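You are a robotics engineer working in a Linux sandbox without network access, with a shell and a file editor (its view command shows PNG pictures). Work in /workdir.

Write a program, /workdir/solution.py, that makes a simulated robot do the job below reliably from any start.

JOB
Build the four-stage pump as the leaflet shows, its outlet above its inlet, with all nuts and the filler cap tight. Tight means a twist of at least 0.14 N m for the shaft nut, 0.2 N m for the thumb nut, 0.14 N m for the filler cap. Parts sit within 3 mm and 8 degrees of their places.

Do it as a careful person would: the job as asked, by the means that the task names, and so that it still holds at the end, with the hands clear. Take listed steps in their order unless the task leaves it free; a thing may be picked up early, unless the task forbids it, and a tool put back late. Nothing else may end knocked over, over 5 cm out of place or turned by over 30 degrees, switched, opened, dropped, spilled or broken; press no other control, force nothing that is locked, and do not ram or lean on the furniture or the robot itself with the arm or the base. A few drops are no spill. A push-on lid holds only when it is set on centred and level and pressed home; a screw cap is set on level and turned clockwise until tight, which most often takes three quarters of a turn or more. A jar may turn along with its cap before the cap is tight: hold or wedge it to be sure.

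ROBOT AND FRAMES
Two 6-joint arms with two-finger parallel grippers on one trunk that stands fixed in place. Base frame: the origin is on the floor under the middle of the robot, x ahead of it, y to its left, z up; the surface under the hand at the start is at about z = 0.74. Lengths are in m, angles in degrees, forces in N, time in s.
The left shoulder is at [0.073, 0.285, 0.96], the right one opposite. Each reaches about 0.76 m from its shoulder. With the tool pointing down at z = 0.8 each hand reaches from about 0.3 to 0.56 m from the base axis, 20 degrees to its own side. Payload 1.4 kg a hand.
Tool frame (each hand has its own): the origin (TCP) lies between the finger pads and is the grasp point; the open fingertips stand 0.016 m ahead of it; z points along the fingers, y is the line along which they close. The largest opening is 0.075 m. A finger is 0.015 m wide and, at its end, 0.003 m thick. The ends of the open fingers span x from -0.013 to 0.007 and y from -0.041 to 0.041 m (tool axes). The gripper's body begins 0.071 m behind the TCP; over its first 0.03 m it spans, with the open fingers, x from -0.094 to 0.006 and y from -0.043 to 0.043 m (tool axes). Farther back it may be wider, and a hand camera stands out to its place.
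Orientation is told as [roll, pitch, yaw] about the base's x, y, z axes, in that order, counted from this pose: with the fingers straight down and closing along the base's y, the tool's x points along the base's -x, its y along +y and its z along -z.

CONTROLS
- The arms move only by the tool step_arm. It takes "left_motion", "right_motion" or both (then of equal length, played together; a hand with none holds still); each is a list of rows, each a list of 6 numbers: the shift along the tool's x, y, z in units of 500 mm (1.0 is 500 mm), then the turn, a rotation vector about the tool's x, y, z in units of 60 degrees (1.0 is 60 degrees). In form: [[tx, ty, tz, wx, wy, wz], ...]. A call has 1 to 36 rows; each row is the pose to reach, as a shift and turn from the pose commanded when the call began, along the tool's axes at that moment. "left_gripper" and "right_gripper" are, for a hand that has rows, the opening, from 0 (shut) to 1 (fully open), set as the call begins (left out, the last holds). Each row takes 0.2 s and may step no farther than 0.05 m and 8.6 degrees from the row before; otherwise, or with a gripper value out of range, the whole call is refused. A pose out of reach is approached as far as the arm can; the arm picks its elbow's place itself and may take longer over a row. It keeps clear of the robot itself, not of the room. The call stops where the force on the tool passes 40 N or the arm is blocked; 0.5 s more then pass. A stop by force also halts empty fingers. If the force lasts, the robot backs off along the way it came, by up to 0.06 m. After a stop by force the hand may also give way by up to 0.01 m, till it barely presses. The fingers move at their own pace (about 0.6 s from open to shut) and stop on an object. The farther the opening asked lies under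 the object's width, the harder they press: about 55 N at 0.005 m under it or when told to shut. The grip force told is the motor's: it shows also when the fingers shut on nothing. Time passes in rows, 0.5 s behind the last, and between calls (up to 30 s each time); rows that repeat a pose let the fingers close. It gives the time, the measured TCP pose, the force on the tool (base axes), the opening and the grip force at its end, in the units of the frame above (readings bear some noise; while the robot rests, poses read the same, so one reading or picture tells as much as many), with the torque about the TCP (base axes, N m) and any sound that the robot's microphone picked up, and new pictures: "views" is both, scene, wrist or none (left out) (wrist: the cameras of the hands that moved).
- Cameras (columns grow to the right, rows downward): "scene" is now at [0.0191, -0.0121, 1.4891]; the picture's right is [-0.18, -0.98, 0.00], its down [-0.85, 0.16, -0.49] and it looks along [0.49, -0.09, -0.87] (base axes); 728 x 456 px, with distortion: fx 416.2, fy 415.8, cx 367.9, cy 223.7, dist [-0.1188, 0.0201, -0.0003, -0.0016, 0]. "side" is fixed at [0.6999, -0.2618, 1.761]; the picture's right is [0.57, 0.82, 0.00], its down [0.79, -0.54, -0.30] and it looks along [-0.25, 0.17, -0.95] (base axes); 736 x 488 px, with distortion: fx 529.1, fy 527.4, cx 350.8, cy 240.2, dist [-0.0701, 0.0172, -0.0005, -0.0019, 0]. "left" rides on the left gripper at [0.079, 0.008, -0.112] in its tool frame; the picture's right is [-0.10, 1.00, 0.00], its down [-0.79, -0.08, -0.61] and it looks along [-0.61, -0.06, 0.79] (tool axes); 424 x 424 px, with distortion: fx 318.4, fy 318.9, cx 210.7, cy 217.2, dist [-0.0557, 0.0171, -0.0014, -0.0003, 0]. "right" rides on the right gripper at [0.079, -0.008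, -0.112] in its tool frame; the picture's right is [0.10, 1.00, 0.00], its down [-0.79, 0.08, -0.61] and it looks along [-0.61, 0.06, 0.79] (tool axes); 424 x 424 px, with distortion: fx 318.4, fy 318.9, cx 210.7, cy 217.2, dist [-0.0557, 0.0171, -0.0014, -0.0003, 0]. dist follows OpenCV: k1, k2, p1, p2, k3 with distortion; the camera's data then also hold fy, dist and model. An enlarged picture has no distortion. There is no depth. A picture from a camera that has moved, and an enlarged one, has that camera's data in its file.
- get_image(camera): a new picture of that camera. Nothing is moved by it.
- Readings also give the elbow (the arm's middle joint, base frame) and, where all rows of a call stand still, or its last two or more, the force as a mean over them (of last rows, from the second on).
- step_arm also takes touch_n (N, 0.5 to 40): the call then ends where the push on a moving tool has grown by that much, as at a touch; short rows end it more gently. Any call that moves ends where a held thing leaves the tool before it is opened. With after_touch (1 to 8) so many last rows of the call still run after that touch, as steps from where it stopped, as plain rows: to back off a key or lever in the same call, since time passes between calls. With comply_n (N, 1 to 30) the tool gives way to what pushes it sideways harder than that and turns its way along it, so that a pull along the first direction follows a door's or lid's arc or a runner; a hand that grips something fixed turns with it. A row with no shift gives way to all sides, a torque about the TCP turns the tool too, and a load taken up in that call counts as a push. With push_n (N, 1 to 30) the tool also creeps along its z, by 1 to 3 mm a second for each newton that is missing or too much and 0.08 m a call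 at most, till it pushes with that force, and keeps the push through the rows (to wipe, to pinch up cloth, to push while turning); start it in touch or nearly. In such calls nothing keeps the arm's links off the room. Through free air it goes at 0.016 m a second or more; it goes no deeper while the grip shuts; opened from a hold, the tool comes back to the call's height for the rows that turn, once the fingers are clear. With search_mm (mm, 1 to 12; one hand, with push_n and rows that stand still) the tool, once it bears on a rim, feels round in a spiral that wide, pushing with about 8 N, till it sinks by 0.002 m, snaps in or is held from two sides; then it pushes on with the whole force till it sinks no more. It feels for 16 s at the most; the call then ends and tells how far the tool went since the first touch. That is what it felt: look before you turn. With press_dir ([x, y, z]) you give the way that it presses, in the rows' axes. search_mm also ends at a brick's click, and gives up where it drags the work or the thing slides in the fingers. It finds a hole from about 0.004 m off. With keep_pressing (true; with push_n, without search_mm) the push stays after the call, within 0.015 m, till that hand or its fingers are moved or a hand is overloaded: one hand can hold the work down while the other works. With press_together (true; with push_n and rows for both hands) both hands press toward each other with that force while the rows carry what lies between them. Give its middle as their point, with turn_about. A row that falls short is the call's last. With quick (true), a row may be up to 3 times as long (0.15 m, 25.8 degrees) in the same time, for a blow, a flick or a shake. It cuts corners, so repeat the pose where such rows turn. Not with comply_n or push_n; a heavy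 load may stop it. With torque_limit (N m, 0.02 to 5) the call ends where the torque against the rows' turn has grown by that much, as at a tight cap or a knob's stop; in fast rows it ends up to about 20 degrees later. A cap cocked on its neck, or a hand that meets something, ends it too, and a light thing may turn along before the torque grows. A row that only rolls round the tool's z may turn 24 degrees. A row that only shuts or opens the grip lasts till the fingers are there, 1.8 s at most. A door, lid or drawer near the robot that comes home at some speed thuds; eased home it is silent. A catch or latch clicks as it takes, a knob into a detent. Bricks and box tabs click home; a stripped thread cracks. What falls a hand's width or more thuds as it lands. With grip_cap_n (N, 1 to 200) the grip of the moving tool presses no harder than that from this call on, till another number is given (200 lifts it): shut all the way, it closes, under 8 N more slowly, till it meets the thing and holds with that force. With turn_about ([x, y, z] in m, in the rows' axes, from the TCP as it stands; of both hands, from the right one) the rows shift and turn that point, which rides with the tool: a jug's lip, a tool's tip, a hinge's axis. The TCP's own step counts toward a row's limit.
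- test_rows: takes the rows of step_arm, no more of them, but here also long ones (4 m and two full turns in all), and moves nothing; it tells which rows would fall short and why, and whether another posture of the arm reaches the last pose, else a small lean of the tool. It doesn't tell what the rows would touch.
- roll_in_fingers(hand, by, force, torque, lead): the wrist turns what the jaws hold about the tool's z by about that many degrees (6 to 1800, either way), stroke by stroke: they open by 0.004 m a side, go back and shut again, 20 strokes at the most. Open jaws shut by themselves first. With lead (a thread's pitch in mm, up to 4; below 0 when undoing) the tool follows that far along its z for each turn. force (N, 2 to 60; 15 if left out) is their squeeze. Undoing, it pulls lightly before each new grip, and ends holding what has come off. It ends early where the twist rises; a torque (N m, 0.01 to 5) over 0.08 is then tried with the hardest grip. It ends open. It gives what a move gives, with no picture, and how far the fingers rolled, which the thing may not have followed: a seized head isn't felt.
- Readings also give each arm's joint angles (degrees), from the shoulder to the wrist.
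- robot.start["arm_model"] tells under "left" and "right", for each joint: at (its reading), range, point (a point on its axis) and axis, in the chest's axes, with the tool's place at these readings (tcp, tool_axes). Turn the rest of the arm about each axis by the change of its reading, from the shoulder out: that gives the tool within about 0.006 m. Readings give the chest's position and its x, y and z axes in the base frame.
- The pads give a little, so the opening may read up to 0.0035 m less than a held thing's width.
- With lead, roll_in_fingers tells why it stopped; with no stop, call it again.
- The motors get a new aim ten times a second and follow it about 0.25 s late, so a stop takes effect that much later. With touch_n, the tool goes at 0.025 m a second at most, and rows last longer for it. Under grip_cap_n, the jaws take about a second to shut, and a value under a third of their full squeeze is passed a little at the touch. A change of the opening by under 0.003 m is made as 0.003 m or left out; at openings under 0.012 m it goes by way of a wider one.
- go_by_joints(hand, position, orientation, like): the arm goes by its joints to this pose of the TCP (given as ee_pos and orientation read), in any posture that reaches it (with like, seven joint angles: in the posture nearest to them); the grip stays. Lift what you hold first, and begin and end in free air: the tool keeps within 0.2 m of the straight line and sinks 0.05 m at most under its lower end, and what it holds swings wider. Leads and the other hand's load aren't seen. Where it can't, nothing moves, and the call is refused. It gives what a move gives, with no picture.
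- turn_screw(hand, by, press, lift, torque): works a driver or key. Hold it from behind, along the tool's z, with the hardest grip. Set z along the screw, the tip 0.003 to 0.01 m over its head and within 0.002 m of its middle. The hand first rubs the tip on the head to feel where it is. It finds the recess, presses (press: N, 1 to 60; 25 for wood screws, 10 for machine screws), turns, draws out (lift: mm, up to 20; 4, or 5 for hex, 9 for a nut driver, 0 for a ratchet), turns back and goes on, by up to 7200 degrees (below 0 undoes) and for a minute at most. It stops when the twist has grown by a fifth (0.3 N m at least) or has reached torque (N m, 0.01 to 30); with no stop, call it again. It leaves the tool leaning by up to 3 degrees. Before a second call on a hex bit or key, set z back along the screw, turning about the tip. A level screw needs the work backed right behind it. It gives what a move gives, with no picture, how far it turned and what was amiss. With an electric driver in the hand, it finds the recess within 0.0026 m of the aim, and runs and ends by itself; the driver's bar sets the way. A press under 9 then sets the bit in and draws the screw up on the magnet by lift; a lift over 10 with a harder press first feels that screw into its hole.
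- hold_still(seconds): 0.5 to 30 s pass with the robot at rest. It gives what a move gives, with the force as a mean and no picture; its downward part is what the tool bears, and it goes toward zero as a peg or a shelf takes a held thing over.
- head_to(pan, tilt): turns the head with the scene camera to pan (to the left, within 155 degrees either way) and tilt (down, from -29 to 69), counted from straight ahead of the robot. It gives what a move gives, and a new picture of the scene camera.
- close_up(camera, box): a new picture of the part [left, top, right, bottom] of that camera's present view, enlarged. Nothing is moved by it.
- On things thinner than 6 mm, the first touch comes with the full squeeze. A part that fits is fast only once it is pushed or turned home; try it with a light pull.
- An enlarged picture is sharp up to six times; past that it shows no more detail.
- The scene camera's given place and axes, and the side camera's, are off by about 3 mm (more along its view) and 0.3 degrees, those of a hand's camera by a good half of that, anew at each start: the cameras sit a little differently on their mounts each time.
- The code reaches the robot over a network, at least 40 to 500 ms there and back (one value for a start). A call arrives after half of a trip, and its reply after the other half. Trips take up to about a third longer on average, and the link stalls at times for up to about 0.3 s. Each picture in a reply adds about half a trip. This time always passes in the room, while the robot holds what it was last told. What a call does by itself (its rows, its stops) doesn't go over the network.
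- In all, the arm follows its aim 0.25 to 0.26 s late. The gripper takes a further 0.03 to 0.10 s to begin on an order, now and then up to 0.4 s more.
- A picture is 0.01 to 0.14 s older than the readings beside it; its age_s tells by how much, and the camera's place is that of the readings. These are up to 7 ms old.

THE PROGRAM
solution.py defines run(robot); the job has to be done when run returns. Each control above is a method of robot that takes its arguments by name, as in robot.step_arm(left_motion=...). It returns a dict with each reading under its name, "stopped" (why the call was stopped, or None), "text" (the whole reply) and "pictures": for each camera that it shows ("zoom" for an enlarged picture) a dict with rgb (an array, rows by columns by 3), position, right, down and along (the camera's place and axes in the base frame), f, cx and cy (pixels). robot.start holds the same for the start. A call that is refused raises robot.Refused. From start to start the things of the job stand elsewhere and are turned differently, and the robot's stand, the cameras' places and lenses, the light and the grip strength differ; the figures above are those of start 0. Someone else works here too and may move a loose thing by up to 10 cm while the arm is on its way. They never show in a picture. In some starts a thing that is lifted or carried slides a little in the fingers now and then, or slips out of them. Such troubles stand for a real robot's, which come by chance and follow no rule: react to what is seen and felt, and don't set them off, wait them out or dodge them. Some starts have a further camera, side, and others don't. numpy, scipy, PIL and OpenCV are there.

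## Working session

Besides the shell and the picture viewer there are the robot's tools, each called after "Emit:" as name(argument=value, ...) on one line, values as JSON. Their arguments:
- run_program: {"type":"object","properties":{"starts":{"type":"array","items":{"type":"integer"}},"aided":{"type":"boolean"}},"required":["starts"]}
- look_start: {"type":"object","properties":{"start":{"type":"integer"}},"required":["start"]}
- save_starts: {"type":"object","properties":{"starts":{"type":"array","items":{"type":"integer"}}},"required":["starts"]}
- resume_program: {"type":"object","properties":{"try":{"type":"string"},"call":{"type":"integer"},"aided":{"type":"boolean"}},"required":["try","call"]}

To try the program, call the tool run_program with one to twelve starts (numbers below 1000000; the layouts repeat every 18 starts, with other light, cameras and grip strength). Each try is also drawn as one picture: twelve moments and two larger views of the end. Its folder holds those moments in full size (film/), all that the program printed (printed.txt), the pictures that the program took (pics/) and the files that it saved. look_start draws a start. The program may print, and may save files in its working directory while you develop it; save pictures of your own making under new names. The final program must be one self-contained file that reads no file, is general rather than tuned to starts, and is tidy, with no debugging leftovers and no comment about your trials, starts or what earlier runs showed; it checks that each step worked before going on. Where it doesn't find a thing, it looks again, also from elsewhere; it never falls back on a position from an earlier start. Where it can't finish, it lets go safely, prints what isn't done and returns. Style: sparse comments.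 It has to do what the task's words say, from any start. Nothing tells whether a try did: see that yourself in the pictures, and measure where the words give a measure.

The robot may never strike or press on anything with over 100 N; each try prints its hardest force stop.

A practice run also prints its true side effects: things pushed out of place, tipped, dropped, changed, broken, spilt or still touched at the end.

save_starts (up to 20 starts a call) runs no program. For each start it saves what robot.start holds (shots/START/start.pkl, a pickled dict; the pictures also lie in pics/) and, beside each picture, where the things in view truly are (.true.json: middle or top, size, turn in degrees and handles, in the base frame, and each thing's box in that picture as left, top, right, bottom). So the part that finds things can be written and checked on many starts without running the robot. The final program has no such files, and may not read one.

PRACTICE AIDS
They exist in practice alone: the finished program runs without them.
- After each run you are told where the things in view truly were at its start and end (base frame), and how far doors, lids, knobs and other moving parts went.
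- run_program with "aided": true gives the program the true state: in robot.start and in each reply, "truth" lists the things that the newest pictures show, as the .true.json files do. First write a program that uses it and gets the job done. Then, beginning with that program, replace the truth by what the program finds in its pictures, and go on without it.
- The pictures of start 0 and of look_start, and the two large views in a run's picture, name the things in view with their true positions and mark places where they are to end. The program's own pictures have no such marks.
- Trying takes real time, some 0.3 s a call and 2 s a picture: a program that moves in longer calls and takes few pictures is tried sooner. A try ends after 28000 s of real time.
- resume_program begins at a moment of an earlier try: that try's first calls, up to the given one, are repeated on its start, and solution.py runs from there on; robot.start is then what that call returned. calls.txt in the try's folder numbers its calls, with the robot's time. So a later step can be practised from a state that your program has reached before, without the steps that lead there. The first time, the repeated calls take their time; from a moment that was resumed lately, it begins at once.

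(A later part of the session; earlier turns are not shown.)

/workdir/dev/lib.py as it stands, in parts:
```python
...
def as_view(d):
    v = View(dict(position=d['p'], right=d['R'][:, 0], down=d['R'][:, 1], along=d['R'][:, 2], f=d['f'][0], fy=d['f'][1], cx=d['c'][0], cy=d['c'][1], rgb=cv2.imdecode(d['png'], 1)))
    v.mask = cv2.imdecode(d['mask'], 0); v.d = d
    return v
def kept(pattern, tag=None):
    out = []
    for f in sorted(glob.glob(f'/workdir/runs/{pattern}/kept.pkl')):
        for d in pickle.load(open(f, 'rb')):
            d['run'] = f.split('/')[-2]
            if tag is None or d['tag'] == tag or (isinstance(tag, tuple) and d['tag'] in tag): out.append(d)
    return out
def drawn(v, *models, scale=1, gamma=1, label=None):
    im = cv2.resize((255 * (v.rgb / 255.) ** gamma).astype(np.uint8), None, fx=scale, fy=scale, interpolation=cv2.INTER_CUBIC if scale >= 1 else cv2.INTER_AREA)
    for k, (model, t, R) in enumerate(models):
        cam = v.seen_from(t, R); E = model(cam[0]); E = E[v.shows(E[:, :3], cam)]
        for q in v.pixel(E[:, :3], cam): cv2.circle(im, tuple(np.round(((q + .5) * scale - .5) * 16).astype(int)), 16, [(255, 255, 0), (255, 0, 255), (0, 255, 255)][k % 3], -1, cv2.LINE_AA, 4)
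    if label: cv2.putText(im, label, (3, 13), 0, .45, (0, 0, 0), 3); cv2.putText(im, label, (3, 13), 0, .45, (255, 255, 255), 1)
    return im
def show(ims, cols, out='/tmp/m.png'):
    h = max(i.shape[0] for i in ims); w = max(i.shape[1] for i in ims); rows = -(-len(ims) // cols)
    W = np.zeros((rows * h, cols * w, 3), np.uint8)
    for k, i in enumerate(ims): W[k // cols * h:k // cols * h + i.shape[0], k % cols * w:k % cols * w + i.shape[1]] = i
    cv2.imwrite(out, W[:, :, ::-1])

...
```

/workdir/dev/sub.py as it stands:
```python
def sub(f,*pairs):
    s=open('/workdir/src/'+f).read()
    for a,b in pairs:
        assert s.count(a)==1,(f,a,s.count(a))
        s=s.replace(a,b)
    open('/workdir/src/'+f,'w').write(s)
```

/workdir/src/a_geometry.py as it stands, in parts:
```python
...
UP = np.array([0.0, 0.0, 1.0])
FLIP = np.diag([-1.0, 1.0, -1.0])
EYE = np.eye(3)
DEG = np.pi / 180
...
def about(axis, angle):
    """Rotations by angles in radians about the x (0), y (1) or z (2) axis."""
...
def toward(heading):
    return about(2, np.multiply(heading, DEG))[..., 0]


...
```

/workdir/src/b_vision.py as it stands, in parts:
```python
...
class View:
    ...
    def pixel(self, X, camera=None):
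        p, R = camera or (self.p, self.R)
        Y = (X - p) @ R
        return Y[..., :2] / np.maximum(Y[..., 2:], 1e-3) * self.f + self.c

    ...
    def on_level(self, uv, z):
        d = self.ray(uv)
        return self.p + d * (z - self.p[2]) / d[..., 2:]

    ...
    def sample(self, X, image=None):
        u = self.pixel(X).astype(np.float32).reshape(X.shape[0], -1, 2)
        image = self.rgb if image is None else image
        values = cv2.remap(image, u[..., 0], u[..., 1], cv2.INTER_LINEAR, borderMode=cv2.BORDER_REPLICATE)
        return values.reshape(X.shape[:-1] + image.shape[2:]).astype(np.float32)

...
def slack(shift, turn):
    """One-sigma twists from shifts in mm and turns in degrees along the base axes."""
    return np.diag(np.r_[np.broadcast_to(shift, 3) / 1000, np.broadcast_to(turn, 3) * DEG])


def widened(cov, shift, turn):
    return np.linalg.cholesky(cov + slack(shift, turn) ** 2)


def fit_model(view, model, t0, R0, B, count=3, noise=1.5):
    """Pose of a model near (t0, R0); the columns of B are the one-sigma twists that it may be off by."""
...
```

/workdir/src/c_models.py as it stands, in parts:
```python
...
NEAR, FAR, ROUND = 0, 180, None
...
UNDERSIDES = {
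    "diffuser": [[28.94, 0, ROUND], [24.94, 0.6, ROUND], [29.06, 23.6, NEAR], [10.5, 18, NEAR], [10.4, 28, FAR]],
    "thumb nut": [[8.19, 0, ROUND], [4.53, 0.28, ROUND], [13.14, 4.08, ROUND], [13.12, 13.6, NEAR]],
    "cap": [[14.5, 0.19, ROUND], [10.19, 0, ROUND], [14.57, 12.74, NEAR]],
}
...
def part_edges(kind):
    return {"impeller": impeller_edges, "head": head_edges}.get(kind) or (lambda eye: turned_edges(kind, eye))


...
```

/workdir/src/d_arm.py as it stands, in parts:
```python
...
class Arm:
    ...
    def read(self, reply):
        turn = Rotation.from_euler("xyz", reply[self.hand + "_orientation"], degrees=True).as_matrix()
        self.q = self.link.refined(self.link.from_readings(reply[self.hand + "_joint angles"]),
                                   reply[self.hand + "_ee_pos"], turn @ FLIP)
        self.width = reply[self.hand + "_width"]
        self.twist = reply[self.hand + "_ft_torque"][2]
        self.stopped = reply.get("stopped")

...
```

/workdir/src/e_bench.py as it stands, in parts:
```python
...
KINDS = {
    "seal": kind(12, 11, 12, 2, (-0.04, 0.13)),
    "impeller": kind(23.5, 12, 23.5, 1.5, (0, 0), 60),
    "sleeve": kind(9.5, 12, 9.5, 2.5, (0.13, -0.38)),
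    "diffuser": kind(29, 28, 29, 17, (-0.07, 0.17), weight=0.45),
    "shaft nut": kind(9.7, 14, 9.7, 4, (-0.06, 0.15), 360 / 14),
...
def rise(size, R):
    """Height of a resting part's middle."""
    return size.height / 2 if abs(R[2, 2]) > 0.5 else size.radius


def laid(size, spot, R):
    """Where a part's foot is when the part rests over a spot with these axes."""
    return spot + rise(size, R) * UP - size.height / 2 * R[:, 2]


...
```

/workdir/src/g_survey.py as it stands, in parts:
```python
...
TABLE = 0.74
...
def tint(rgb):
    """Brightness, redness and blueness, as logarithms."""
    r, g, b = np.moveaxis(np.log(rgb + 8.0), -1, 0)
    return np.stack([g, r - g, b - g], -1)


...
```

```bash
cd /workdir; cat > /tmp/t2.py <<'E'
exec(open('/workdir/dev/lib.py').read())
import copy
items = [d for d in kept('05[2345]_*', 'identify') if d['radius']>0.016]
print(len(items))
variants = {'cur': UNDERSIDES['diffuser'], 'nohole': UNDERSIDES['diffuser'][:3]}
ims=[]
for d in items:
    if d['name'] not in (None,'diffuser'): continue
    if d['name']=='diffuser' and d['Rt'][2,2]>0.5 and not d['run'].startswith('055'): continue
    v = as_view(d); spot, radius = d['spot'], d['radius']
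    size = KINDS['diffuser']
    row=[]
    for vn, var in variants.items():
      UNDERSIDES['diffuser']=var
      for use_rise in (0,1):
        doubt = slack(0.3,0.1)
        shift = 3 + 150 * radius + 500 * max(size.radius - radius, 0)
        B = widened(doubt @ doubt.T, [shift, shift, 0.3], [0.1, 0.1, 5])
        Rs = np.vstack([EYE[None], about(2, np.arange(0, 360, 15) * DEG) @ about(1, 90 * DEG), FLIP[None]])
        fits=[]
        for R in Rs:
            t = v.on_level(v.pixel(spot), TABLE + (rise(size,R) if use_rise else size.height/2)); t[2]=TABLE
            fits.append(fit_model(v, part_edges('diffuser'), laid(size,t,R), R, B, 2))
        fit=max(fits,key=by_score)
        rim = 0.78 * size.radius * toward(np.arange(0, 360, 15)) + min(size.height, 0.028) * UP
        hue = (np.median(tint(v.sample(fit.t + rim[None] @ fit.R.T))[0], axis=0) - d['table'])[1:]
        row.append('%s%d %.2f/%.2f z%.0f'%(vn,use_rise,fit.score, fit.score - 0.3 * np.linalg.norm(hue - size.hue), fit.R[2,2]))
        if d['name'] is None and d['run'].startswith('055'): ims.append(drawn(v,(part_edges('diffuser'),fit.t,fit.R),scale=300/v.rgb.shape[1],label=row[-1]))
    print(d['run'][:3], d.get('call'), d['name'], spot[:2], '%.0f'%(radius*1e3), *row, sep=' | ')
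show(ims[:16],4)
E
time python3 /tmp/t2.py
```

```text
27
053 | 312 | diffuser | [0.43  0.224] | 40 | cur0 0.67/0.66 z-1 | cur1 0.67/0.66 z-1 | nohole0 0.72/0.72 z-1 | nohole1 0.72/0.72 z-1
053 | 813 | diffuser | [0.36  0.316] | 36 | cur0 0.62/0.59 z-0 | cur1 0.62/0.59 z-0 | nohole0 0.62/0.59 z-0 | nohole1 0.62/0.59 z-0
055 | 340 | None | [0.36 0.06] | 33 | cur0 0.44/0.40 z0 | cur1 0.43/0.40 z0 | nohole0 0.56/0.53 z0 | nohole1 0.55/0.52 z0
055 | 343 | None | [0.362 0.06 ] | 32 | cur0 0.43/0.40 z0 | cur1 0.43/0.39 z0 | nohole0 0.55/0.51 z0 | nohole1 0.54/0.51 z0
055 | 346 | None | [0.362 0.06 ] | 32 | cur0 0.43/0.39 z0 | cur1 0.42/0.39 z0 | nohole0 0.54/0.51 z0 | nohole1 0.54/0.51 z0
055 | 371 | diffuser | [0.37  0.102] | 39 | cur0 0.56/0.55 z-1 | cur1 0.56/0.55 z-1 | nohole0 0.57/0.56 z-1 | nohole1 0.57/0.56 z-1
real	0m11.825s
user	0m11.971s
sys	0m0.052s
```

```bash
cd /workdir; cat /tmp/t.py; ls runs | tail -30; cat dev/topple.py
```

```text
exec(open('/workdir/dev/lib.py').read())
K=[d for d in kept('055_start420',('identify','held')) if 330<d['call']<394 and (d['tag']=='held' or np.linalg.norm(d['spot'][:2]-[.36,.08])<.1)]; ims=[]
for d in K:
    v=as_view(d); im=drawn(v,gamma=.7,scale=.6,label='%s %d'%(d['name'],d['call'])); ims.append(im)
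show(ims,4)
048_start359
049_start350
050_start353
050_start354
050_start355
050_start356
050_start357
050_start358
050_start361
050_start368
050_start369
050_start377
050_start386
050_start395
051_start400
051_start401
051_start402
051_start403
051_start404
051_start405
051_start406
051_start410
051_start413
051_start415
051_start416
051_start417
052_start420
053_start356
054_start420
055_start420
def topple_plan(job, part, arms):
    fake = Part(part.name, part.t + part.size.height * part.R[:, 2], part.R @ FLIP)
    job.bench.loose.remove(part); job.bench.loose.append(fake)
    try: plan = job.planner.righting(fake, arms)
    finally: job.bench.loose.remove(fake); job.bench.loose.append(part)
    plan.part, plan.tilt = part, wrap(plan.tilt + 180)
    return plan
def topple(job, part):
    part.grasp = lambda heading, lean: pinch_pose(part.middle, heading, lean)
    try:
        plan = topple_plan(job, part, job.arms); cov = job.hover(plan); plan = topple_plan(job, part, [plan.arm])
        log("toppling", part.name, plan.arm.hand, part.R[:, 2], plan.lean, plan.pick, plan.place, plan.spot, plan.tilt, plan.cost)
        job.pick(plan, cov)
    finally: del part.grasp
    job.set_down(plan.arm, plan.spot, plan.place, plan.tilt)
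    part = job.bench.loose[-1]
    for turn, lean, d in ((0, 15, .17), (30, 45, .16)):
        with suppress(Trouble):
            job.view_from(plan.arm, part.middle, d, turn, lean)
            view = plan.arm.look(part.outline(0.012)); keep('under', view, name=part.name, t=part.t, Rt=part.R, score=0)
    job.park(plan.arm)
    keep('under', job.head.look(box_points(part.middle, [0.05, 0.05, 0.02])), name=part.name, t=part.t, Rt=part.R, score=0)
    return part
def relocate(job, part, want, far):
    """Lays a part that is on its side with its top pointing 'want' degrees from straight away."""
    arm = job.nearest_arm(part.t); axis = part.R[:, 2]
    here = bearing(axis) + np.array([0, 180]); cost = job.bench.strain(arm, *part.grasp(here, 25), part.size.opening, part)
    j = cost.argmin(); plan = SimpleNamespace(arm=arm, part=part, lean=25, pick=here[j])
    job.pick(plan, job.hover(plan))
    spots = sorted(job.planner.free_spots(arm.held), key=lambda s: abs(np.linalg.norm((s - arm.link.base)[:2]) - far))
    for spot in spots:
        heading = bearing(spot - arm.link.base) + want - 180 * j; tilt = 90 if j else -90
        p, R = arm.held.carried(spot, heading, tilt=tilt)
        if np.isfinite(job.bench.strain(arm, p[None], R[None], part.size.opening)[0]): break
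    job.set_down(arm, spot, heading, tilt); job.park(arm); return job.bench.loose[-1]
def right_all(job, name):
    job.bench.lost.add(name); job.bench.loose = [p for p in job.bench.loose if not (p.toppled and p.name == name)]
    for _ in range(6):
        parts = [p for p in job.find(name) if p.toppled]
        if not parts: break
        job.quarter_turn(parts[0])
    log('RIGHTED', name, len(job.bench.parts(name)), [p.toppled for p in job.bench.parts(name)])
```

View /tmp/m.png

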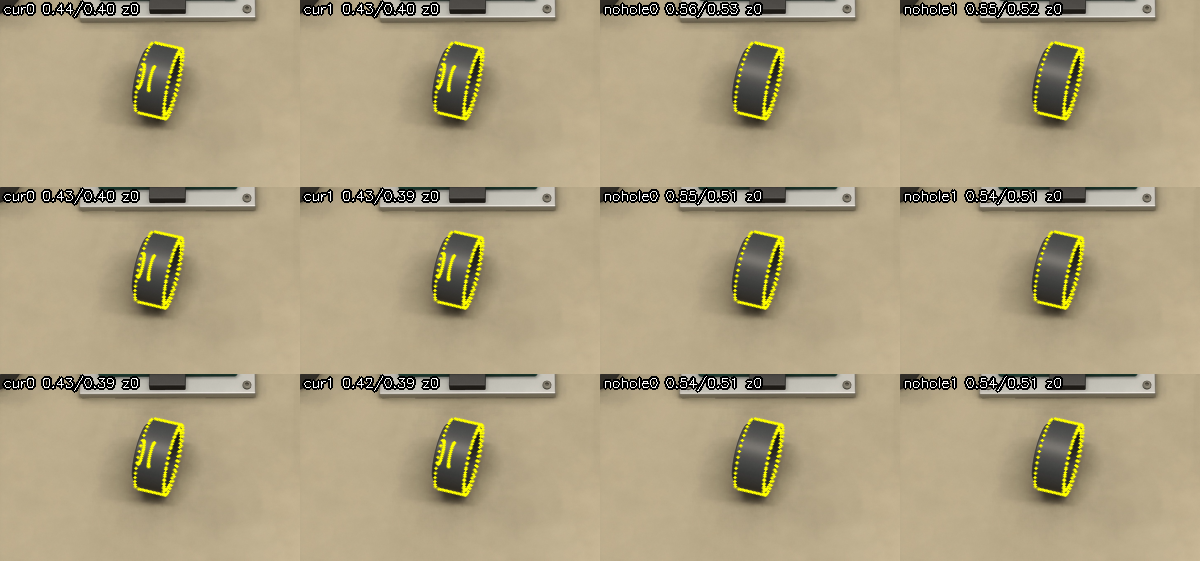

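```bash
cd /workdir; python3 - <<'E'
exec(open('/workdir/dev/sub.py').read())
sub('c_models.py', ('[29.06, 23.6, NEAR], [10.5, 18, NEAR], [10.4, 28, FAR]],', '[29.06, 23.6, NEAR]],'))
E
cat > /tmp/t3.py <<'E'
exec(open('/workdir/dev/lib.py').read())
items = [d for d in kept('05[2345]_*', ('under','identify')) if d['name']=='diffuser']
items += [d for d in kept('050_start35[356]', ('identify',)) if d['name']=='diffuser'][:14]
size = KINDS['diffuser']
for d in items:
    v = as_view(d); R0=d['Rt']; mid=d['t']+size.height/2*R0[:,2]
    spot=np.r_[mid[:2],TABLE]
    doubt = slack(0.3,0.1) if np.linalg.norm(v.p-mid)>0.4 else slack(4,2)
    B = widened(doubt @ doubt.T, [7,7,.3], [0.1, 0.1, 5])
    out=[]
    for nm,Rs in (('up',EYE[None]),('side',about(2, np.arange(0, 360, 15) * DEG) @ about(1, 90 * DEG)),('down',FLIP[None])):
        fit=max((fit_model(v, part_edges('diffuser'), laid(size,spot,R), R, B, 2) for R in Rs),key=by_score)
        out.append('%s %.2f'%(nm,fit.score))
    print(d['run'][:3], d['tag'], d.get('call'), 'z%.0f'%R0[2,2], '%.2f'%np.linalg.norm(v.p-mid), *out)
E
time python3 /tmp/t3.py
```

```text
052 identify 7 z1 1.02 up 0.64 side 0.40 down 0.48
052 identify 8 z1 0.83 up 0.66 side 0.36 down 0.53
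052 identify 9 z1 0.93 up 0.65 side 0.43 down 0.48
052 identify 10 z1 0.88 up 0.67 side 0.37 down 0.47
052 under 78 z0 0.20 up 0.16 side 0.64 down 0.20
052 under 80 z0 0.81 up 0.15 side 0.66 down 0.15
052 under 105 z-1 0.17 up 0.36 side 0.33 down 0.69
052 under 107 z-1 0.82 up 0.40 side 0.34 down 0.56
053 identify 312 z-1 0.87 up 0.40 side 0.39 down 0.72
053 identify 813 z-0 0.85 up 0.25 side 0.63 down 0.26
053 identify 839 z1 0.86 up 0.76 side 0.37 down 0.68
055 identify 371 z-1 0.82 up 0.40 side 0.35 down 0.57
real	0m6.243s
user	0m6.362s
sys	0m0.072s
```

```bash
cd /workdir; cat /tmp/m.py; cat dev/build.sh; dev/build.sh dev/topple.py /tmp/m.py; tail -5 solution.py
```

```text
def main(robot):
    job = restore('052_start420', 'thumb nut', robot); job.bench.lost = {'cap', 'thumb nut', 'diffuser'}
    def attempt(f, *a):
        try: return f(*a)
        except job.mishaps as e:
            log('TROUBLE', traceback.format_exc()[-300:]); job.recover()
    for name, want, far in (('cap', 10, .46), ('diffuser', -25, .42), ('thumb nut', 20, .33)):
        def mess():
            job.quarter_turn([p for p in job.find(name) if p.toppled][0])
            for part in [p for p in job.find(name) if p.toppled]: relocate(job, part, want, far); log('MESSED')
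        attempt(mess); attempt(right_all, job, name); checkpoint(name + '2', job)
#!/bin/sh
cd /workdir; cat src/*.py dev/harness.py "$@" > solution.py; python3 -c "import ast;ast.parse(open('solution.py').read())"
    for name, want, far in (('cap', 10, .46), ('diffuser', -25, .42), ('thumb nut', 20, .33)):
        def mess():
            job.quarter_turn([p for p in job.find(name) if p.toppled][0])
            for part in [p for p in job.find(name) if p.toppled]: relocate(job, part, want, far); log('MESSED')
        attempt(mess); attempt(right_all, job, name); checkpoint(name + '2', job)
```

Emit:
resume_program(try="052_start420", call=218)

```text
start 420: the program ran to its end; ended at 783 s after 254 calls; force stops 0; side effects: none; picture: runs/056_start420/film.png
truly, at the start (base frame, m): shaft seal middle [0.435, -0.132, 0.749], turned -94.0 degrees; impeller middle [0.609, -0.064, 0.746], turned -83.0 degrees; shaft sleeve middle [0.431, -0.185, 0.75], turned -94.0 degrees; diffuser middle [0.51, 0.296, 0.754], turned -83.0 degrees; impeller middle [0.543, -0.275, 0.746], turned -43.0 degrees; shaft sleeve middle [0.427, -0.238, 0.75], turned -94.0 degrees; diffuser middle [0.361, 0.143, 0.754], turned 180.0 degrees; impeller middle [0.613, 0.022, 0.746], turned 146.0 degrees; shaft sleeve middle [0.423, -0.291, 0.75], turned -94.0 degrees; diffuser middle [0.46, 0.211, 0.754], turned -164.0 degrees; impeller middle [0.565, 0.18, 0.746], turned -17.0 degrees; diffuser middle [0.639, 0.326, 0.754], turned -36.0 degrees; outlet head middle [0.364, 0.354, 0.76], turned -153.0 degrees; rod collar middle [0.381, -0.128, 0.748], turned -94.0 degrees; rod collar middle [0.377, -0.181, 0.748], turned -94.0 degrees; shaft nut middle [0.419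, -0.344, 0.751], turned -94.0 degrees
truly, at the end (base frame, m): shaft seal middle [0.435, -0.132, 0.749], turned -94.0 degrees; impeller middle [0.609, -0.064, 0.746], turned -83.0 degrees; shaft sleeve middle [0.431, -0.185, 0.75], turned -94.0 degrees; diffuser middle [0.51, 0.296, 0.754], turned -83.0 degrees; impeller middle [0.543, -0.275, 0.746], turned -43.0 degrees; shaft sleeve middle [0.427, -0.238, 0.75], turned -94.0 degrees; diffuser middle [0.36, 0.059, 0.754], turned 155.0 degrees; impeller middle [0.613, 0.022, 0.746], turned 146.0 degrees; shaft sleeve middle [0.423, -0.291, 0.75], turned -94.0 degrees; diffuser middle [0.46, 0.211, 0.754], turned -164.0 degrees; impeller middle [0.565, 0.18, 0.746], turned -17.0 degrees; diffuser middle [0.639, 0.326, 0.754], turned -36.0 degrees; outlet head middle [0.364, 0.354, 0.76], turned -153.0 degrees; rod collar middle [0.381, -0.128, 0.748], turned -94.0 degrees; rod collar middle [0.377, -0.181, 0.748], turned -94.0 degrees; shaft nut middle [0.419, -0.344, 0.751], turned -94.0 degrees
350 ^^^^^^^^^
  File "solution.py", line 1578, in  | 433 ^^^^^^^^^
  File "solution.py", line 1578, in 
calls 472 clock 783 real 211 cpu 23
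```

```bash
cd /workdir; grep -v identify runs/056_start420/printed.txt | cut -c1-200 | head -120
```

```text
350 ^^^^^^^^^
  File "solution.py", line 1578, in  | 433 ^^^^^^^^^
  File "solution.py", line 1578, in 
calls 472 clock 783 real 211 cpu 23
```

```bash
cd /workdir; ls runs/056_start420; cat dev/harness.py | head -70; grep -v identify runs/056_start420/log* | cut -c1-220 | head -150
```

```text
calls.txt
ckpt.pkl
film
film.png
kept.pkl
live.txt
log.txt
moves.pkl
pics
printed.txt
raw.pkl
solution.py


# ===== dev harness =====
import pickle, time, sys, traceback, io
np.set_printoptions(precision=2, suppress=True, linewidth=200)
real_run = run
View.__getstate__ = lambda s: {k: v for k, v in vars(s).items() if k not in ('rgb', 'channels', 'mask')}
RAW = []; KEPT = []; CALLS = [0]; CKPT = {}; LOG = []; CLOCK = [0]
def keep(tag, view, **k):
    d = dict(tag=tag, png=cv2.imencode('.jpg', view.rgb, [cv2.IMWRITE_JPEG_QUALITY, 96])[1], p=view.p, R=view.R, f=view.f, c=view.c, call=CALLS[0], mask=cv2.imencode('.png', view.mask)[1]); d.update(k); KEPT.append(d)
def log(*a):
    LOG.append('%4d %5.0f ' % (CALLS[0], CLOCK[0]) + ' '.join(str(x) for x in a))
    with open('live.txt', 'a') as f: f.write(LOG[-1] + '\n')
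def sounds(arm):
    return ''
class Proxy:
    def __init__(s, robot): s._r = robot; s.start = robot.start; s.Refused = robot.Refused; s.truth = robot.start.get('truth'); s.seen = set()
    def __getattr__(s, name):
        f = getattr(s._r, name)
        def call(**k):
            CALLS[0] += 1
            r = f(**k)
            RAW.append((CALLS[0], name, {k: v for k, v in r.items() if k not in ('pictures', 'text', 'truth')}, {k: (v['position'], v['right'], v['down'], v['along']) for k, v in r.get('pictures', {}).items()}))
            CLOCK[0] = r.get('clock', CLOCK[0])
            if r.get('truth'): s.truth = r['truth']
            extra = [l for l in r['text'].split('\n') if not l.startswith(('clock', 'left_', 'right_', 'left joints', 'right joints', 'chest', 'head pan')) and l.strip()]
            if name != 'close_up' and (extra or r.get('stopped')): log('   >>', name, r.get('stopped'), ' | '.join(extra)[:300])
            return r
        return call
class _P(pickle.Pickler):
    def persistent_id(s, o):
        if isinstance(o, Proxy): return 'robot'
        if isinstance(o, type) and globals().get(o.__name__) is o and o is not SimpleNamespace: return o.__name__
def checkpoint(tag, state):
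    b = io.BytesIO(); _P(b).dump(state); CKPT[tag] = (CALLS[0], b.getvalue()); log('CHECKPOINT', tag, CALLS[0])
def restore(run, tag, robot):
    n, b = pickle.load(open(f'/workdir/runs/{run}/ckpt.pkl', 'rb'))[tag]
    class U(pickle.Unpickler):
        def persistent_load(s, k): return robot if k == 'robot' else globals()[k]
        def find_class(s, m, n): return robot.Refused if n == 'Refused' else super().find_class(m, n)
    CALLS[0] = n
    return U(io.BytesIO(b)).load()
def run(robot):
    t0 = time.time()
    try: main(Proxy(robot))
    except Exception:
        log(traceback.format_exc()); print(traceback.format_exc()[-500:])
    pickle.dump(KEPT, open('kept.pkl', 'wb')); pickle.dump(MOVES, open('moves.pkl', 'wb')); pickle.dump(RAW, open('raw.pkl', 'wb')); pickle.dump(CKPT, open('ckpt.pkl', 'wb')); open('log.txt', 'w').write('\n'.join(LOG) + '\n')
    print(' | '.join(l.split(None, 3)[0] + ' ' + l.split(None, 3)[3][:46] for l in LOG if ' TROUBLE ' in l)[:600])
    print('calls', CALLS[0], 'clock %.0f' % CLOCK[0], 'real %.0f' % (time.time() - t0), 'cpu %.0f' % time.process_time())
MOVES = []
_follow = Arm.follow
def _logged(self, path, **k):
    before = (self.aim, self.q); r = _follow(self, path, **k)
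    MOVES.append((CALLS[0], self.hand, before[0], before[1], np.atleast_2d(path)[-1], self.aim, self.q, k.get('speed', .2), k.get('keep', 1), self.held and self.held.name))
    return r
Arm.follow = _logged
 219     0 go right spare 15.5 40.48214337229729
 221   352 sight cap 0.61 [1.78 1.4  0.71] [148.05  96.84   4.26]
 221   352 righting right [ 0. -0. -1.] -35 -105 30 [0.36 0.24 0.74] -95.000022867766 27.149634122551635
 222   354 go right spare 2.0 9.78900625460423
 224   355 sight cap 0.51 [-0.56  0.01 -0.12] [151.1   97.74  -0.64]
 234   372 gripped cap width 27.8 [ 2.15 -0.83  1.89]
 235   374 go right spare 2.0 15.116661071777344
 238   383 held cap 0.63 [ 0.72  0.07 -2.32] [ 0.01 -1.01 -1.07]
 240   386 set down cap [-4.3  -1.02 20.05] -95.000022867766
 241   387 eased [-0.33 -0.24  0.93]
 243   390 go right spare 2.0 8.409220195343861
 246   396 go left spare 13.9 38.873590930333506
 248   401 sight cap 0.63 [-1.13  2.63  2.81] [-23.65  87.83  23.66]
 249   403 go left spare 2.0 6.197135831197867
 251   405 sight cap 0.61 [-0.05  0.96 -0.35] [-23.75  87.88  23.84]
 258   416 gripped cap width 27.6 [-0.46  0.56 -0.25]
 259   417 go left spare 2.0 15.00007438659668
 261   421 held cap 0.57 [ 0.94  0.04 -0.38] [ 0.36  0.89 -0.47]
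 264   425 set down cap [-6.66  4.64 15.95] -90
 265   426 eased [0.4  0.19 1.06]
 267   429 go left spare 1.2 8.618396176925073
 268   433 MESSED
 270   433 go left spare 4.1 29.12047226905823
 272   440 sight cap 0.52 [-4.48 -0.65  2.18] [ 33.05  84.12 -20.85]
 272   440 righting left [ 0.82 -0.57  0.  ] 25 -34.720887081538265 30 [0.36 0.24 0.74] -89.99999881799019 23.00420497638903
 273   442 go left spare 2.0 6.197243398955235
 275   444 sight cap 0.49 [-0.05  0.21 -0.54] [ 31.62  84.42 -21.09]
 278   449 gripped cap width 27.8 [-0.42  1.08 -1.03]
 279   450 go left spare 2.0 15.059142589569092
 281   454 held cap 0.60 [ 0.04 -0.06 -0.22] [-0.1  -0.99  0.44]
 284   458 set down cap [-6.5  -3.53 16.12] -89.99999881799019
 285   460 eased [0.12 0.13 1.14]
 287   463 go left spare 1.2 8.943284331789384
 290   466 go left spare 13.8 38.762692763438594
 292   471 sight cap 0.54 [-0.81  2.59  1.93] [-24.05  88.46  22.34]
 292   471 righting left [ 0.87  0.49 -0.  ] -35 29.5416439834506 30 [0.36 0.24 0.74] -5.0000364196127975 9.23003306985284
 293   473 go left spare 0.8 5.543441913059125
 295   479 sight cap 0.61 [-1.78  0.55  1.02] [-23.33  87.32  22.02]
 303   491 gripped cap width 27.6 [1.   0.33 0.23]
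 304   493 go left spare 2.0 14.337568759918213
 306   497 held cap 0.67 [ 1.13  0.11 -0.34] [ 0.2  -0.51 -0.28]
 308   501 set down cap [ 1.66 -1.04  3.61] -5.0000364196127975
 309   502 eased [0.74 0.06 0.9 ]
 311   505 go left spare 2.0 18.293627007832892
 314   508 RIGHTED cap 1 [np.False_]
 314   508 CHECKPOINT cap2 314
 315   508 go left spare 13.9 38.90395766496658
 317   514 sight diffuser 0.72 [-2.92 -2.67  1.77] [-154.51  -92.21    0.24]
 317   514 righting left [-0. -0. -1.] 50 -30 -105 [0.36 0.06 0.74] 94.99999980623295 23.457330940243708
 318   515 go left spare 2.0 5.785948998263249
 320   518 sight diffuser 0.61 [-0.73  0.25 -0.27] [-154.08  -92.02   -0.03]
 328   531 gripped diffuser width 56.9 [ 1.41 -1.25  2.24]
 329   533 go left spare 2.0 15.06334400177002
 331   537 held diffuser 0.56 [-1.02  0.02 -0.22] [ 0.05  0.39 -0.06]
 333   540 set down diffuser [ -4.18 -13.33  34.02] 94.99999980623295
 334   542 eased [-0.69  2.93  0.72]
 336   545 go left spare 2.0 7.700766838124165
 339   550 go left spare 7.2 32.17442373835124
 341   556 sight diffuser 0.70 [-1.96 -0.39  1.11] [-58.92  75.55  58.7 ]
 342   558 go left spare 0.0 5.0380084952024315
 344   563 sight diffuser 0.64 [-0.58  0.82  0.22] [-58.87  75.5   58.71]
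 349   570 gripped diffuser width 55.9 [ 0.68  0.84 -0.39]
 350   572 TROUBLE ^^^^^^^^^
  File "solution.py", line 1578, in go
    way = spread(route, 0.5 - 0.5 * np.cos(np.linspace(0, np.pi, 40 + int(12 * travel(route).sum()))))
                                                                      ~~~^^^^^^^^^^^^^^^^^^^^^^^^^^
ValueError: cannot convert float NaN to integer

 350   572 go left spare 2.0 14.99998426437378
 352   576 held diffuser 0.67 [ 1.22 -0.09  0.09] [-0.25 -0.36 -0.54]
 355   581 set down diffuser [ 11.65 -11.03  29.95] 90
 356   582 eased [-0.07  0.22  0.96]
 359   586 go left spare 2.0 11.408888204923043
 363   591 go left spare 5.1 30.140228970876105
 365   596 sight diffuser 0.66 [-2.84  0.54  2.44] [-99.64  42.89  99.93]
 365   596 righting left [-0.69  0.73  0.  ] 50 313.43325858264996 -105 [0.36 0.06 0.74] 4.99999977665351 5.455924177618419
 366   597 go left spare -0.1 4.872259153952966
 368   604 sight diffuser 0.67 [-0.63  0.79 -0.43] [-99.78  42.52 100.31]
 376   617 gripped diffuser width 55.9 [ 1.03  0.06 -0.03]
 377   619 go left spare 2.0 13.69249677658081
 379   623 held diffuser 0.63 [-0.59  0.03 -0.25] [-0.65 -1.06  1.03]
 381   626 set down diffuser [ 0.46 -1.19  5.44] 4.99999977665351
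 382   628 eased [0.04 0.28 0.61]
 384   631 go left spare 2.0 21.663315995564826
 387   636 RIGHTED diffuser 4 [np.False_, np.False_, np.False_, np.False_]
 387   636 CHECKPOINT diffuser2 387
 388   636 go right spare 13.5 38.54662409424782
 390   642 sight thumb nut 0.56 [-0.47  5.73 -0.6 ] [-129.17  124.82   -0.22]
 390   642 righting right [ 0.  0. -1.] 50 -60 -90 [ 0.52 -0.33  0.74] 95.00000027379485 29.317560769952763
 391   644 go right spare 2.0 8.9450007592944
 394   654 sight thumb nut 0.52 [ 0.21 -2.53  1.16] [ 127.99 -125.54    1.47]
 405   672 gripped thumb nut width 24.7 [0.   1.04 0.23]
 406   674 go right spare 2.0 15.250354290008545
 408   678 held thumb nut 0.42 [ 0.26  0.13 -0.01] [ 1.15 -0.21  0.7 ]
 411   683 set down thumb nut [ 0.53 -7.19 15.27] 95.00000027379485
 412   684 eased [-0.92  0.18  1.36]
 414   687 go right spare 2.0 11.16257573567904
 417   691 go right spare 15.9 40.89536002278328
 419   696 sight thumb nut 0.64 [-0.46 -3.96 -0.21] [-60.86  82.48  80.92]
 420   698 go right spare 2.0 6.529941624930272
 422   700 sight thumb nut 0.62 [-0.68 -2.27  0.2 ] [-60.32  81.78  80.92]
 432   715 gripped thumb nut width 24.2 [2.58 0.08 1.73]
 433   717 TROUBLE ^^^^^^^^^
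  File "solution.py", line 1578, in go
    way = spread(route, 0.5 - 0.5 * np.cos(np.linspace(0, np.pi, 40 + int(12 * travel(route).sum()))))
                                                                      ~~~^^^^^^^^^^^^^^^^^^^^^^^^^^
ValueError: cannot convert float NaN to integer

 434   718 go right spare 2.0 15.267937660217285
 436   724 held thumb nut 0.50 [0.82 0.34 0.15] [ 0.24 -0.21 -0.14]
 439   728 set down thumb nut [ 2.65  6.06 13.91] 90
 440   730 eased [ 0.51 -1.21  1.04]
 443   734 go right spare 2.0 16.060598595967658
 446   738 go right spare 11.7 36.66445653044261
 448   744 sight thumb nut 0.61 [-3.41  2.55  1.49] [ 90.48  45.7  -81.13]
 448   744 righting right [-0.44 -0.9   0.  ] 50 63.634237398640195 -90 [ 0.52 -0.33  0.74] 4.999999999999659 9.486873299992666
 449   746 go right spare 2.0 5.8743682978359555
 451   748 sight thumb nut 0.62 [-0.37 -1.05  0.86] [ 92.73  35.85 -75.06]
 461   764 gripped thumb nut width 24.2 [0.75 1.78 1.29]
 462   766 go right spare 2.0 14.50815725326538
 464   772 held thumb nut 0.57 [-0.91 -0.08  0.91] [-0.19 -1.6   0.51]
 466   775 set down thumb nut [ 0.33 -0.34  3.23] 4.999999999999659
 467   776 eased [-0.08  0.37  0.5 ]
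 469   779 go right spare 2.0 12.117819330623517
 472   783 RIGHTED thumb nut 2 [np.False_, np.False_]
 472   783 CHECKPOINT thumb nut2 472
```

```bash
cd /workdir; sed -n 1,345p src/h_job.py
```

```text
# ---------------------------------------------------------------- the job

PITCH = 0.00125
JOINT_FRICTION = 0.1
# Where to try a part on its post, ahead and aside. A push makes the soft hand slide ahead, so most fall short.
SPOTS = np.array([[-0.7, 0], [-2.5, 0], [-1, 1.7], [-1, -1.7], [1, 0],
                  [-4, 0], [-2.5, 2.7], [-2.5, -2.7], [1, 2.7], [1, -2.7]]) * MM
LOOSE_HEIGHT = (1, 1, 0.3)
CALIBRATION_VIEWS = [(0.32, 0, 25, 0), (0.26, -25, 40, 0), (0.26, 25, 20, 0), (0.26, 30, 45, 12), (0.28, -25, 15, -12),
                     (0.22, 0, 35, 0)]


class Stroke:
    """The hand's way round a nut, with the post's place as found from each of three headings."""

    def __init__(self, arm, place, lean, first, last, post):
        self.arm, self.place, self.size = arm, place, KINDS[place.name]
        self.lean, self.first, self.last = lean, first, last
        self.headings, self.posts = np.linspace(last, first, 3), np.tile(post, (3, 1))

    def pose(self, z, heading):
        post = [np.interp(heading, self.headings, axis) for axis in self.posts.T]
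        return grasp_pose(self.place.name, post + (z - self.place.seat) * UP, heading, self.lean)

    def swing(self, z, start, end, **options):
        path = [self.arm.angles(*self.pose(z, heading)) for heading in np.linspace(start, end, 16)[1:]]
        return self.arm.follow(path, **options)

    def clasp(self):
        self.arm.grip(self.size.squeeze)
        if not self.arm.holds(self.size):
            raise Trouble("the fingers missed the %s" % self.place.name)


class Job:
    def __init__(self, robot):
        self.robot = robot
        self.arms = [Arm(robot, hand) for hand in ("left", "right")]
        self.head = HeadCamera(robot)
        self.bench = self.planner = None
        self.done = 0
        self.left_at = None
        self.mishaps = (Trouble, robot.Refused, ValueError, cv2.error)

    # ------------------------------------------------------------ getting about

    def go(self, arm, goal, without=None, **options):
        """Moves to a posture by the shortest way that is clear, slowly where it is tight."""
        def with_lifts(q):
            p, R = arm.pose(q)
            back = unit((arm.link.base - p) * [1, 1, 0])
            along = -unit(R[:, 2] * [1, 1, 0] - R[:, 0] * [1, 1, 0])
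            shifts = [0.05 * UP, 0.05 * along + 0.01 * UP, 0.07 * (along + UP), 0.12 * UP,
                      0.12 * back + (1.02 - p[2]) * UP, (1.06 - p[2]) * UP]
            lifts = [arm.nearest(p + shift, R) for shift in shifts]
            return [q] + [lifted for lifted in lifts if arm.link.margin(lifted) > 0]

        load = arm.held and arm.held.balls()
        routes = [np.array([arm.q, a, b, goal]) for a in with_lifts(arm.q) for b in with_lifts(goal)]
        routes.sort(key=lambda route: travel(route).sum())
        best, spare = None, -np.inf
        for route in routes:
            way = spread(route, 0.5 - 0.5 * np.cos(np.linspace(0, np.pi, 40 + int(12 * travel(route).sum()))))
            p, R = arm.pose(way)
            gap = self.bench.clearance(arm, p, R, options.get("grip", arm.width), without, load)
            ends = [gap[k] - 0.002 + 0.15 * np.linalg.norm(p - p[k], axis=1) for k in (0, -1)]
            room = (gap - np.minimum(np.minimum(*ends), 0.025)).min()
            if room > spare:
                best, spare = (way, gap), room
            if spare >= 0:
                break
        log("go", arm.hand, "spare %.1f" % (spare * 1e3), best[1].min() * 1e3)
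        way, gap = best
        if not arm.follow(way[1:], haste=np.clip(ndimage.minimum_filter1d(gap, 5) / 0.035, 0.25, 1), **options):
            raise Trouble("the arm was stopped: %s" % (arm.stopped or "out of reach"))

    def nearest_arm(self, t):
        return min(self.arms, key=lambda arm: np.linalg.norm(arm.link.base - t))

    def park(self, arm):
        if np.abs(arm.q - arm.home).max() > 5 * DEG:
            self.go(arm, arm.home, speed=0.24)
        if arm.adrift or np.abs(arm.q - arm.aim).max() > 1.4 * DEG:
            arm.jump(arm.home)

    def view_from(self, arm, target, distance, turn=0.0, lean=25.0, roll=0.0):
        """Moves the hand's camera to where it sees the target past the fingers."""
        turns, leans, distances = [0, -12, 12, -25, 25], [0, 8, 16, 26], [0, 0.03, 0.06, 0.1, 0.15]
        extra = np.stack(np.meshgrid(turns, leans, distances), -1).reshape(-1, 3)
        R = leaning(bearing(target - arm.link.base) + turn + extra[:, 0], lean + extra[:, 1]) @ about(2, roll * DEG)
        p = target - R @ arm.mount[1] @ unit(np.array([0, -0.3, 1])) * (distance + extra[:, 2:]) - R @ arm.mount[0]
        cost = self.bench.strain(arm, p, R, arm.width, least=0.02) + np.abs(extra) @ [0.02, 0.04, 10]
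        if not np.isfinite(cost.min()):
            raise Trouble("there is no place to look from")
        q = arm.angles(p[cost.argmin()], R[cost.argmin()])
        self.go(arm, q)
        if arm.adrift:
            arm.jump(q)

    # ------------------------------------------------------------ looking

    def calibrate(self, arm):
        """Learns the arm's errors from views of the pump's base."""
        bench = self.bench
        for distance, turn, lean, roll in CALIBRATION_VIEWS:
            with suppress(*self.mishaps):
                self.view_from(arm, bench.at(0, 0.04), distance, turn, lean, roll)
                view = arm.look(box_points(bench.at(0, 0.09), [0.09, 0.1, 0.11]))
                fit = search_model(view, bench.edges(), bench.t, bench.R, arm.uncertainty(bench.t))
                log("calib", arm.hand, "%.2f" % fit.score, (fit.t - bench.t) * 1e3)
                if fit.score > 0.4:
                    arm.learn(view, fit, bench.t, bench.R)
        if len(arm.sightings) < 2:
            raise Trouble("the %s hand's camera does not find the pump" % arm.hand)
        arm.narrow_limits()
        found = arm.find_fingers()
        self.park(arm)
        if not found:
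            arm.find_fingers()
        log("fingers", found, arm.finger_shift * 1e3, arm.errors[:6] / DEG)

    def find(self, name, count=1):
        """The loose parts of a kind: from the head, then more closely, then from the hands."""
        bench = self.bench
        for arm in self.arms:
            self.park(arm)
        looks = [(self.head, None)]
        looks += [(self.head, np.array([x, y, TABLE])) for x in (0.4, 0.68) for y in (0, 0.33, -0.33)]
        looks += [(arm, bench.t + [x, y * arm.side, 0])
                  for x, y in ((0.13, 0.03), (0, 0.16), (-0.12, 0.03)) for arm in self.arms]
        for camera, spot in looks:
            with suppress(Trouble):
                if camera is not self.head:
                    self.view_from(camera, spot, 0.3)
                Survey(bench, camera, None if spot is None else box_points(spot, [0.18, 0.2, 0]))
            if camera is not self.head:
                self.park(camera)
            if len(bench.parts(name)) >= count:
                return bench.parts(name)
        raise Lost("the %s is nowhere to be seen" % name)

    def sight(self, arm, part, cov=None):
        """Measures a loose part with the hand's camera; gives how sure that is."""
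        view, edges = arm.look(part.outline(0.014 if cov is None else 0.006)), part_edges(part.name)
        fit = Fit(part.t, part.R)
        if cov is not None:
            fit = fit_model(view, edges, part.t, part.R, widened(cov, 0.9, [0.4, 0.4, 1]))
        B = arm.uncertainty(part.t)
        B = widened(B @ B.T, 4 if cov is None else 2, [0.3, 0.3, 5])
        for yaw in np.arange(0, part.size.period % 360 or 1, 10):
            if fit.score < 0.6:
                fit = max(fit, search_model(view, edges, part.t, part.R @ about(2, yaw * DEG), B, 0.6, 3), key=by_score)
        log("sight", part.name, "%.2f" % fit.score, (fit.t - part.t) * 1e3, rotvec(fit.R) / DEG)
        keep("sight", view, name=part.name, t=fit.t, Rt=fit.R, score=fit.score)
        if fit.score < 0.35:
            self.bench.loose.remove(part)
            raise Trouble("the %s is not where it was" % part.name)
        part.t, part.R = fit.t, at_rest(fit.R)
        return fit.cov

    def see_held(self, arm):
        """Measures how the part lies in the fingers; tells whether that is still as it was thought to."""
        held, edges = arm.held, part_edges(arm.held.name)
        p, R = arm.pose()
        fit = Fit(p, R)
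        for margin, shift, turn, tries in ((0.006, 1.0, 3, 6), (0.014, 3.0, 12, 24)):
            if fit.score < 0.38:
                view = arm.look(p + held.outline(margin) @ R.T)
                p, R = arm.pose()
                B = np.kron(np.eye(2), R) @ slack([shift, 0.5, shift], [1, turn, 1])
                fit = max(fit, search_model(view, edges, p + R @ held.t, R @ held.R, B, 0.45, tries), key=by_score)
        t, axes = (fit.t - p) @ R, R.T @ fit.R
        log("held", held.name, "%.2f" % fit.score, (t - held.t) * 1e3, rotvec(axes @ held.R.T) / DEG)
        keep("held", view, name=held.name, t=fit.t, Rt=fit.R, score=fit.score)
        if fit.score < 0.3:
            return False
        steady = np.linalg.norm(t - held.t) < 0.006 and axes[:, 2] @ held.R[:, 2] > np.cos(9 * DEG)
        held.t, held.R = t, axes
        return steady

    def see_pump(self, arm, height):
        """The pump's pose as this arm finds it from where it is."""
        bench = self.bench
        view = arm.look(box_points(bench.at(0, height), [0.03, 0.06, 0.07]))
        if arm.held:
            p, R = arm.pose()
            view.cover(p + arm.held.outline(0.001) @ R.T)
        B = arm.uncertainty(bench.t)
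        fit = search_model(view, bench.edges(), bench.t, bench.R, widened(B @ B.T, 0.7, 0.1), 0.45, 4)
        log("pump", "%.2f" % fit.score, (fit.t + fit.R[:, 2] * height - bench.at(0, height)) * 1e3, rotvec(fit.R @ bench.R.T) / DEG)
        keep("pump", view, t=fit.t, Rt=fit.R, score=fit.score, built=[(b.name, b.t, b.R) for b in bench.built], bench=(bench.t, bench.R))
        return fit if fit.score > 0.35 else Fit(bench.t, bench.R)

    def see_on_post(self, arm, place, heights):
        """The pump as found from here, and the height of a part's foot on its post, if it is near one of these."""
        size = KINDS[place.name]
        pump = self.see_pump(arm, min(max(heights) + 0.02, 0.17))
        yaws = [place.yaw] if place.yaw is not None else np.arange(0, size.period, 7) if place.torque else [0]
        guesses = [Part(place.name, pump.t + pump.R @ [0, place.y, z], pump.R @ about(2, yaw * DEG))
                   for z in heights for yaw in yaws]
        view = arm.look(np.vstack([part.outline(0.008) for part in guesses]))
        fit = Fit(pump.t, pump.R)
        for part in guesses:
            if fit.score < 0.6:
                B = slack([0.6, 0.6, 2], [1, 1, 3])
                fit = max(fit, fit_model(view, self.bench.edges_of(part, pump), part.t, part.R, B), key=by_score)
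        for part in guesses if fit.score < 0.42 and not place.torque else []:
            for cock in rotation(8 * DEG * toward(np.arange(0, 360, 60))) if fit.score < 0.6 else []:
                cocked = fit_model(view, self.bench.edges_of(part, pump), part.t, cock @ part.R, slack([1, 1, 2], 3), 1)
                fit = max(fit, cocked, key=by_score) if cocked.score > 0.52 else fit
        t = (fit.t - pump.t) @ pump.R
        log("on post", place.name, "%.2f" % fit.score, t * 1e3, rotvec(fit.R) / DEG)
        keep("post", view, name=place.name, t=fit.t, Rt=fit.R, score=fit.score)
        return pump, (t[2] if fit.score > 0.42 else None)

    # ------------------------------------------------------------ handling

    def hover(self, plan):
        arm, part = plan.arm, plan.part
        p, R = part.grasp(plan.pick, plan.lean)
        self.go(arm, arm.nearest(p + (part.size.height + 0.035) * UP, R), grip=0.075)
        return self.sight(arm, part)

    def pick(self, plan, cov):
        arm, part, size = plan.arm, plan.part, plan.part.size
        p, R = part.grasp(plan.pick, plan.lean)
        arm.grip(size.opening)
        self.go(arm, arm.nearest(p + (size.height - size.tips + 0.008) * UP, R), speed=0.08)
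        self.sight(arm, part, cov)
        p, R = part.grasp(plan.pick, plan.lean)
        arm.settle(*arm.pose(arm.nearest(p + (size.height - size.tips + 0.004) * UP, R)), within=0.0015)
        arm.straight(p, R, speed=0.04)
        if arm.settle(p, R) > 0.005:
            raise Trouble("the fingers do not get round the %s" % part.name)
        arm.grip(size.squeeze)
        log("gripped", part.name, "width %.1f" % (arm.width * 1e3), (arm.pose()[0] - p) * 1e3)
        if not arm.holds(size):
            raise Trouble("the fingers missed the %s" % part.name)
        p, R = arm.pose()
        arm.held = Part(part.name, (part.t - p) @ R * [1, 0, 1], R.T @ part.R)
        self.bench.loose.remove(part)
        arm.follow(arm.nearest(p + 0.025 * UP, R), speed=0.06)

    def let_go(self, arm, width):
        arm.held = None
        arm.grip(width)

    def set_down(self, arm, spot, heading, tilt=0.0):
        self.go(arm, arm.angles(*arm.held.carried(spot + 0.015 * UP, heading, tilt=tilt)))
        self.see_held(arm)
        for z in (0.005, 0.001, -0.003, -0.006):
            p, R = arm.held.carried(spot + z * UP, heading, tilt=tilt)
            arm.straight(p, R, speed=0.03)
            if arm.pose()[0][2] > p[2] + 0.002:
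                break
        p, R = arm.pose()
        part = Part(arm.held.name, p + R @ arm.held.t, at_rest(R @ arm.held.R))
        log("set down", part.name, (part.t - spot) * 1e3, tilt)
        part.t[2] = laid(part.size, spot, part.R)[2]
        arm.straight(p + 0.0005 * UP, R, speed=0.03)
        log("eased", (arm.pose()[0] - p) * 1e3)
        self.let_go(arm, part.size.opening)
        self.bench.loose.append(part)
        arm.follow(arm.nearest(p + (part.size.height + 0.01) * UP, R), speed=0.06)

    def put_aside(self, arm):
        """Sets the held part on a free spot, tipped forward if the hand would meet the table otherwise."""
        options = [(spot, bearing(spot - arm.link.base) + turn)
                   for spot in self.planner.free_spots(arm.held) for turn in (0, -20, 20, -40, 40)]
        tilts = (0, -6, -12, -20) + (90, -90, 180) * (arm.held.name in self.bench.lost)
        for tilt in tilts if options else ():
            poses = [arm.held.carried(*option, tilt=tilt) for option in options]
            cost = self.bench.strain(arm, *map(np.array, zip(*poses)), arm.held.size.opening)
            if np.isfinite(cost.min()):
                return self.set_down(arm, *options[cost.argmin()], tilt)
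        raise Trouble("there is no room to set the %s down" % arm.held.name)

    def pull_nearer(self, part):
        """Hooks the shut fingertips into the bore of a part that is too far to grip, and draws it in."""
        arm = self.nearest_arm(part.t)
        heading = bearing(part.t - arm.link.base)

        def hook(lean):
            return grasp_pose(part.name, part.t + (part.size.height - 0.003 - part.size.tips) * UP, heading, lean)

        leans = np.arange(30, 64.0)
        cost = self.bench.strain(arm, *hook(leans), 0.0, part)
        if not np.isfinite(cost.min()):
            raise Trouble("the %s is out of reach" % part.name)
        p, R = hook(leans[cost.argmin()])
        self.go(arm, arm.nearest(p + 0.025 * UP, R), grip=0.075)
        self.sight(arm, part, self.sight(arm, part))
        p, R = hook(leans[cost.argmin()])
        ways = -np.linspace(0.01, 0.05, 5)[:, None, None] * toward(heading + np.array([0, -25, 25, -50, 50]))
        room = gaps(part.t + ways, part.size.radius, self.bench.blocks(part) + self.bench.tray).min(0)
        way = ways[-1, room.clip(max=0.015).argmax()]
        arm.grip(0.0)
        arm.straight(p + 0.01 * UP, R, speed=0.04)
        arm.settle(p + 0.008 * UP, R, within=0.001)
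        arm.straight(p - 0.001 * UP, R, speed=0.02)
        log("hooked", leans[cost.argmin()], (arm.pose()[0] - p) * 1e3)
        arm.straight(p + way - 0.001 * UP, R, speed=0.03)
        log("pulled", (arm.pose()[0] - p - way) * 1e3)
        arm.straight(p + way + 0.03 * UP, R, speed=0.06)
        self.bench.loose.remove(part)
        self.bench.loose.append(Part(part.name, part.t + way, part.R))

    def quarter_turn(self, part):
        """Tips a toppled part toward upright and forgets it, so that how it lies is judged anew."""
        plan = self.planner.righting(part, self.arms)
        cov = self.hover(plan)
        plan = self.planner.righting(part, [plan.arm])
        log("righting", plan.arm.hand, plan.part.R[:, 2], plan.lean, plan.pick, plan.place, plan.spot, plan.tilt, plan.cost)
        self.pick(plan, cov)
        self.set_down(plan.arm, plan.spot, plan.place, plan.tilt)
        self.park(plan.arm)
        self.bench.loose.pop()

    def standing(self, name):
        """The upright loose parts of a kind; if there is none, a toppled one is righted."""
        for _ in range(6):
            parts = self.find(name)
            if not all(part.toppled for part in parts):
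                return [part for part in parts if not part.toppled]
            self.quarter_turn(parts[0])
        raise Trouble("the %s does not stay upright" % name)

    def fetch(self, place):
        """Takes a part in a grip that suits its place, setting it down on the way if need be."""
        for _ in range(4):
            self.planner.last = plan = self.planner.best(place, self.standing(place.name))
            if not np.isfinite(plan.cost):
                self.pull_nearer(plan.part)
                continue
            cov = self.hover(plan)
            self.planner.last = plan = self.planner.refined(plan, place)
            log("plan", place.name, plan.arm.hand, {k: np.round(v, 3).tolist() for k, v in vars(plan).items() if k not in ("arm", "part", "cell", "turn") and v is not None})
            if np.isfinite(plan.cost):
                self.pick(plan, cov)
                if plan.spot is None:
                    return plan
                self.set_down(plan.arm, plan.spot, plan.place)
        raise Trouble("there is no good grip on the %s" % place.name)
```

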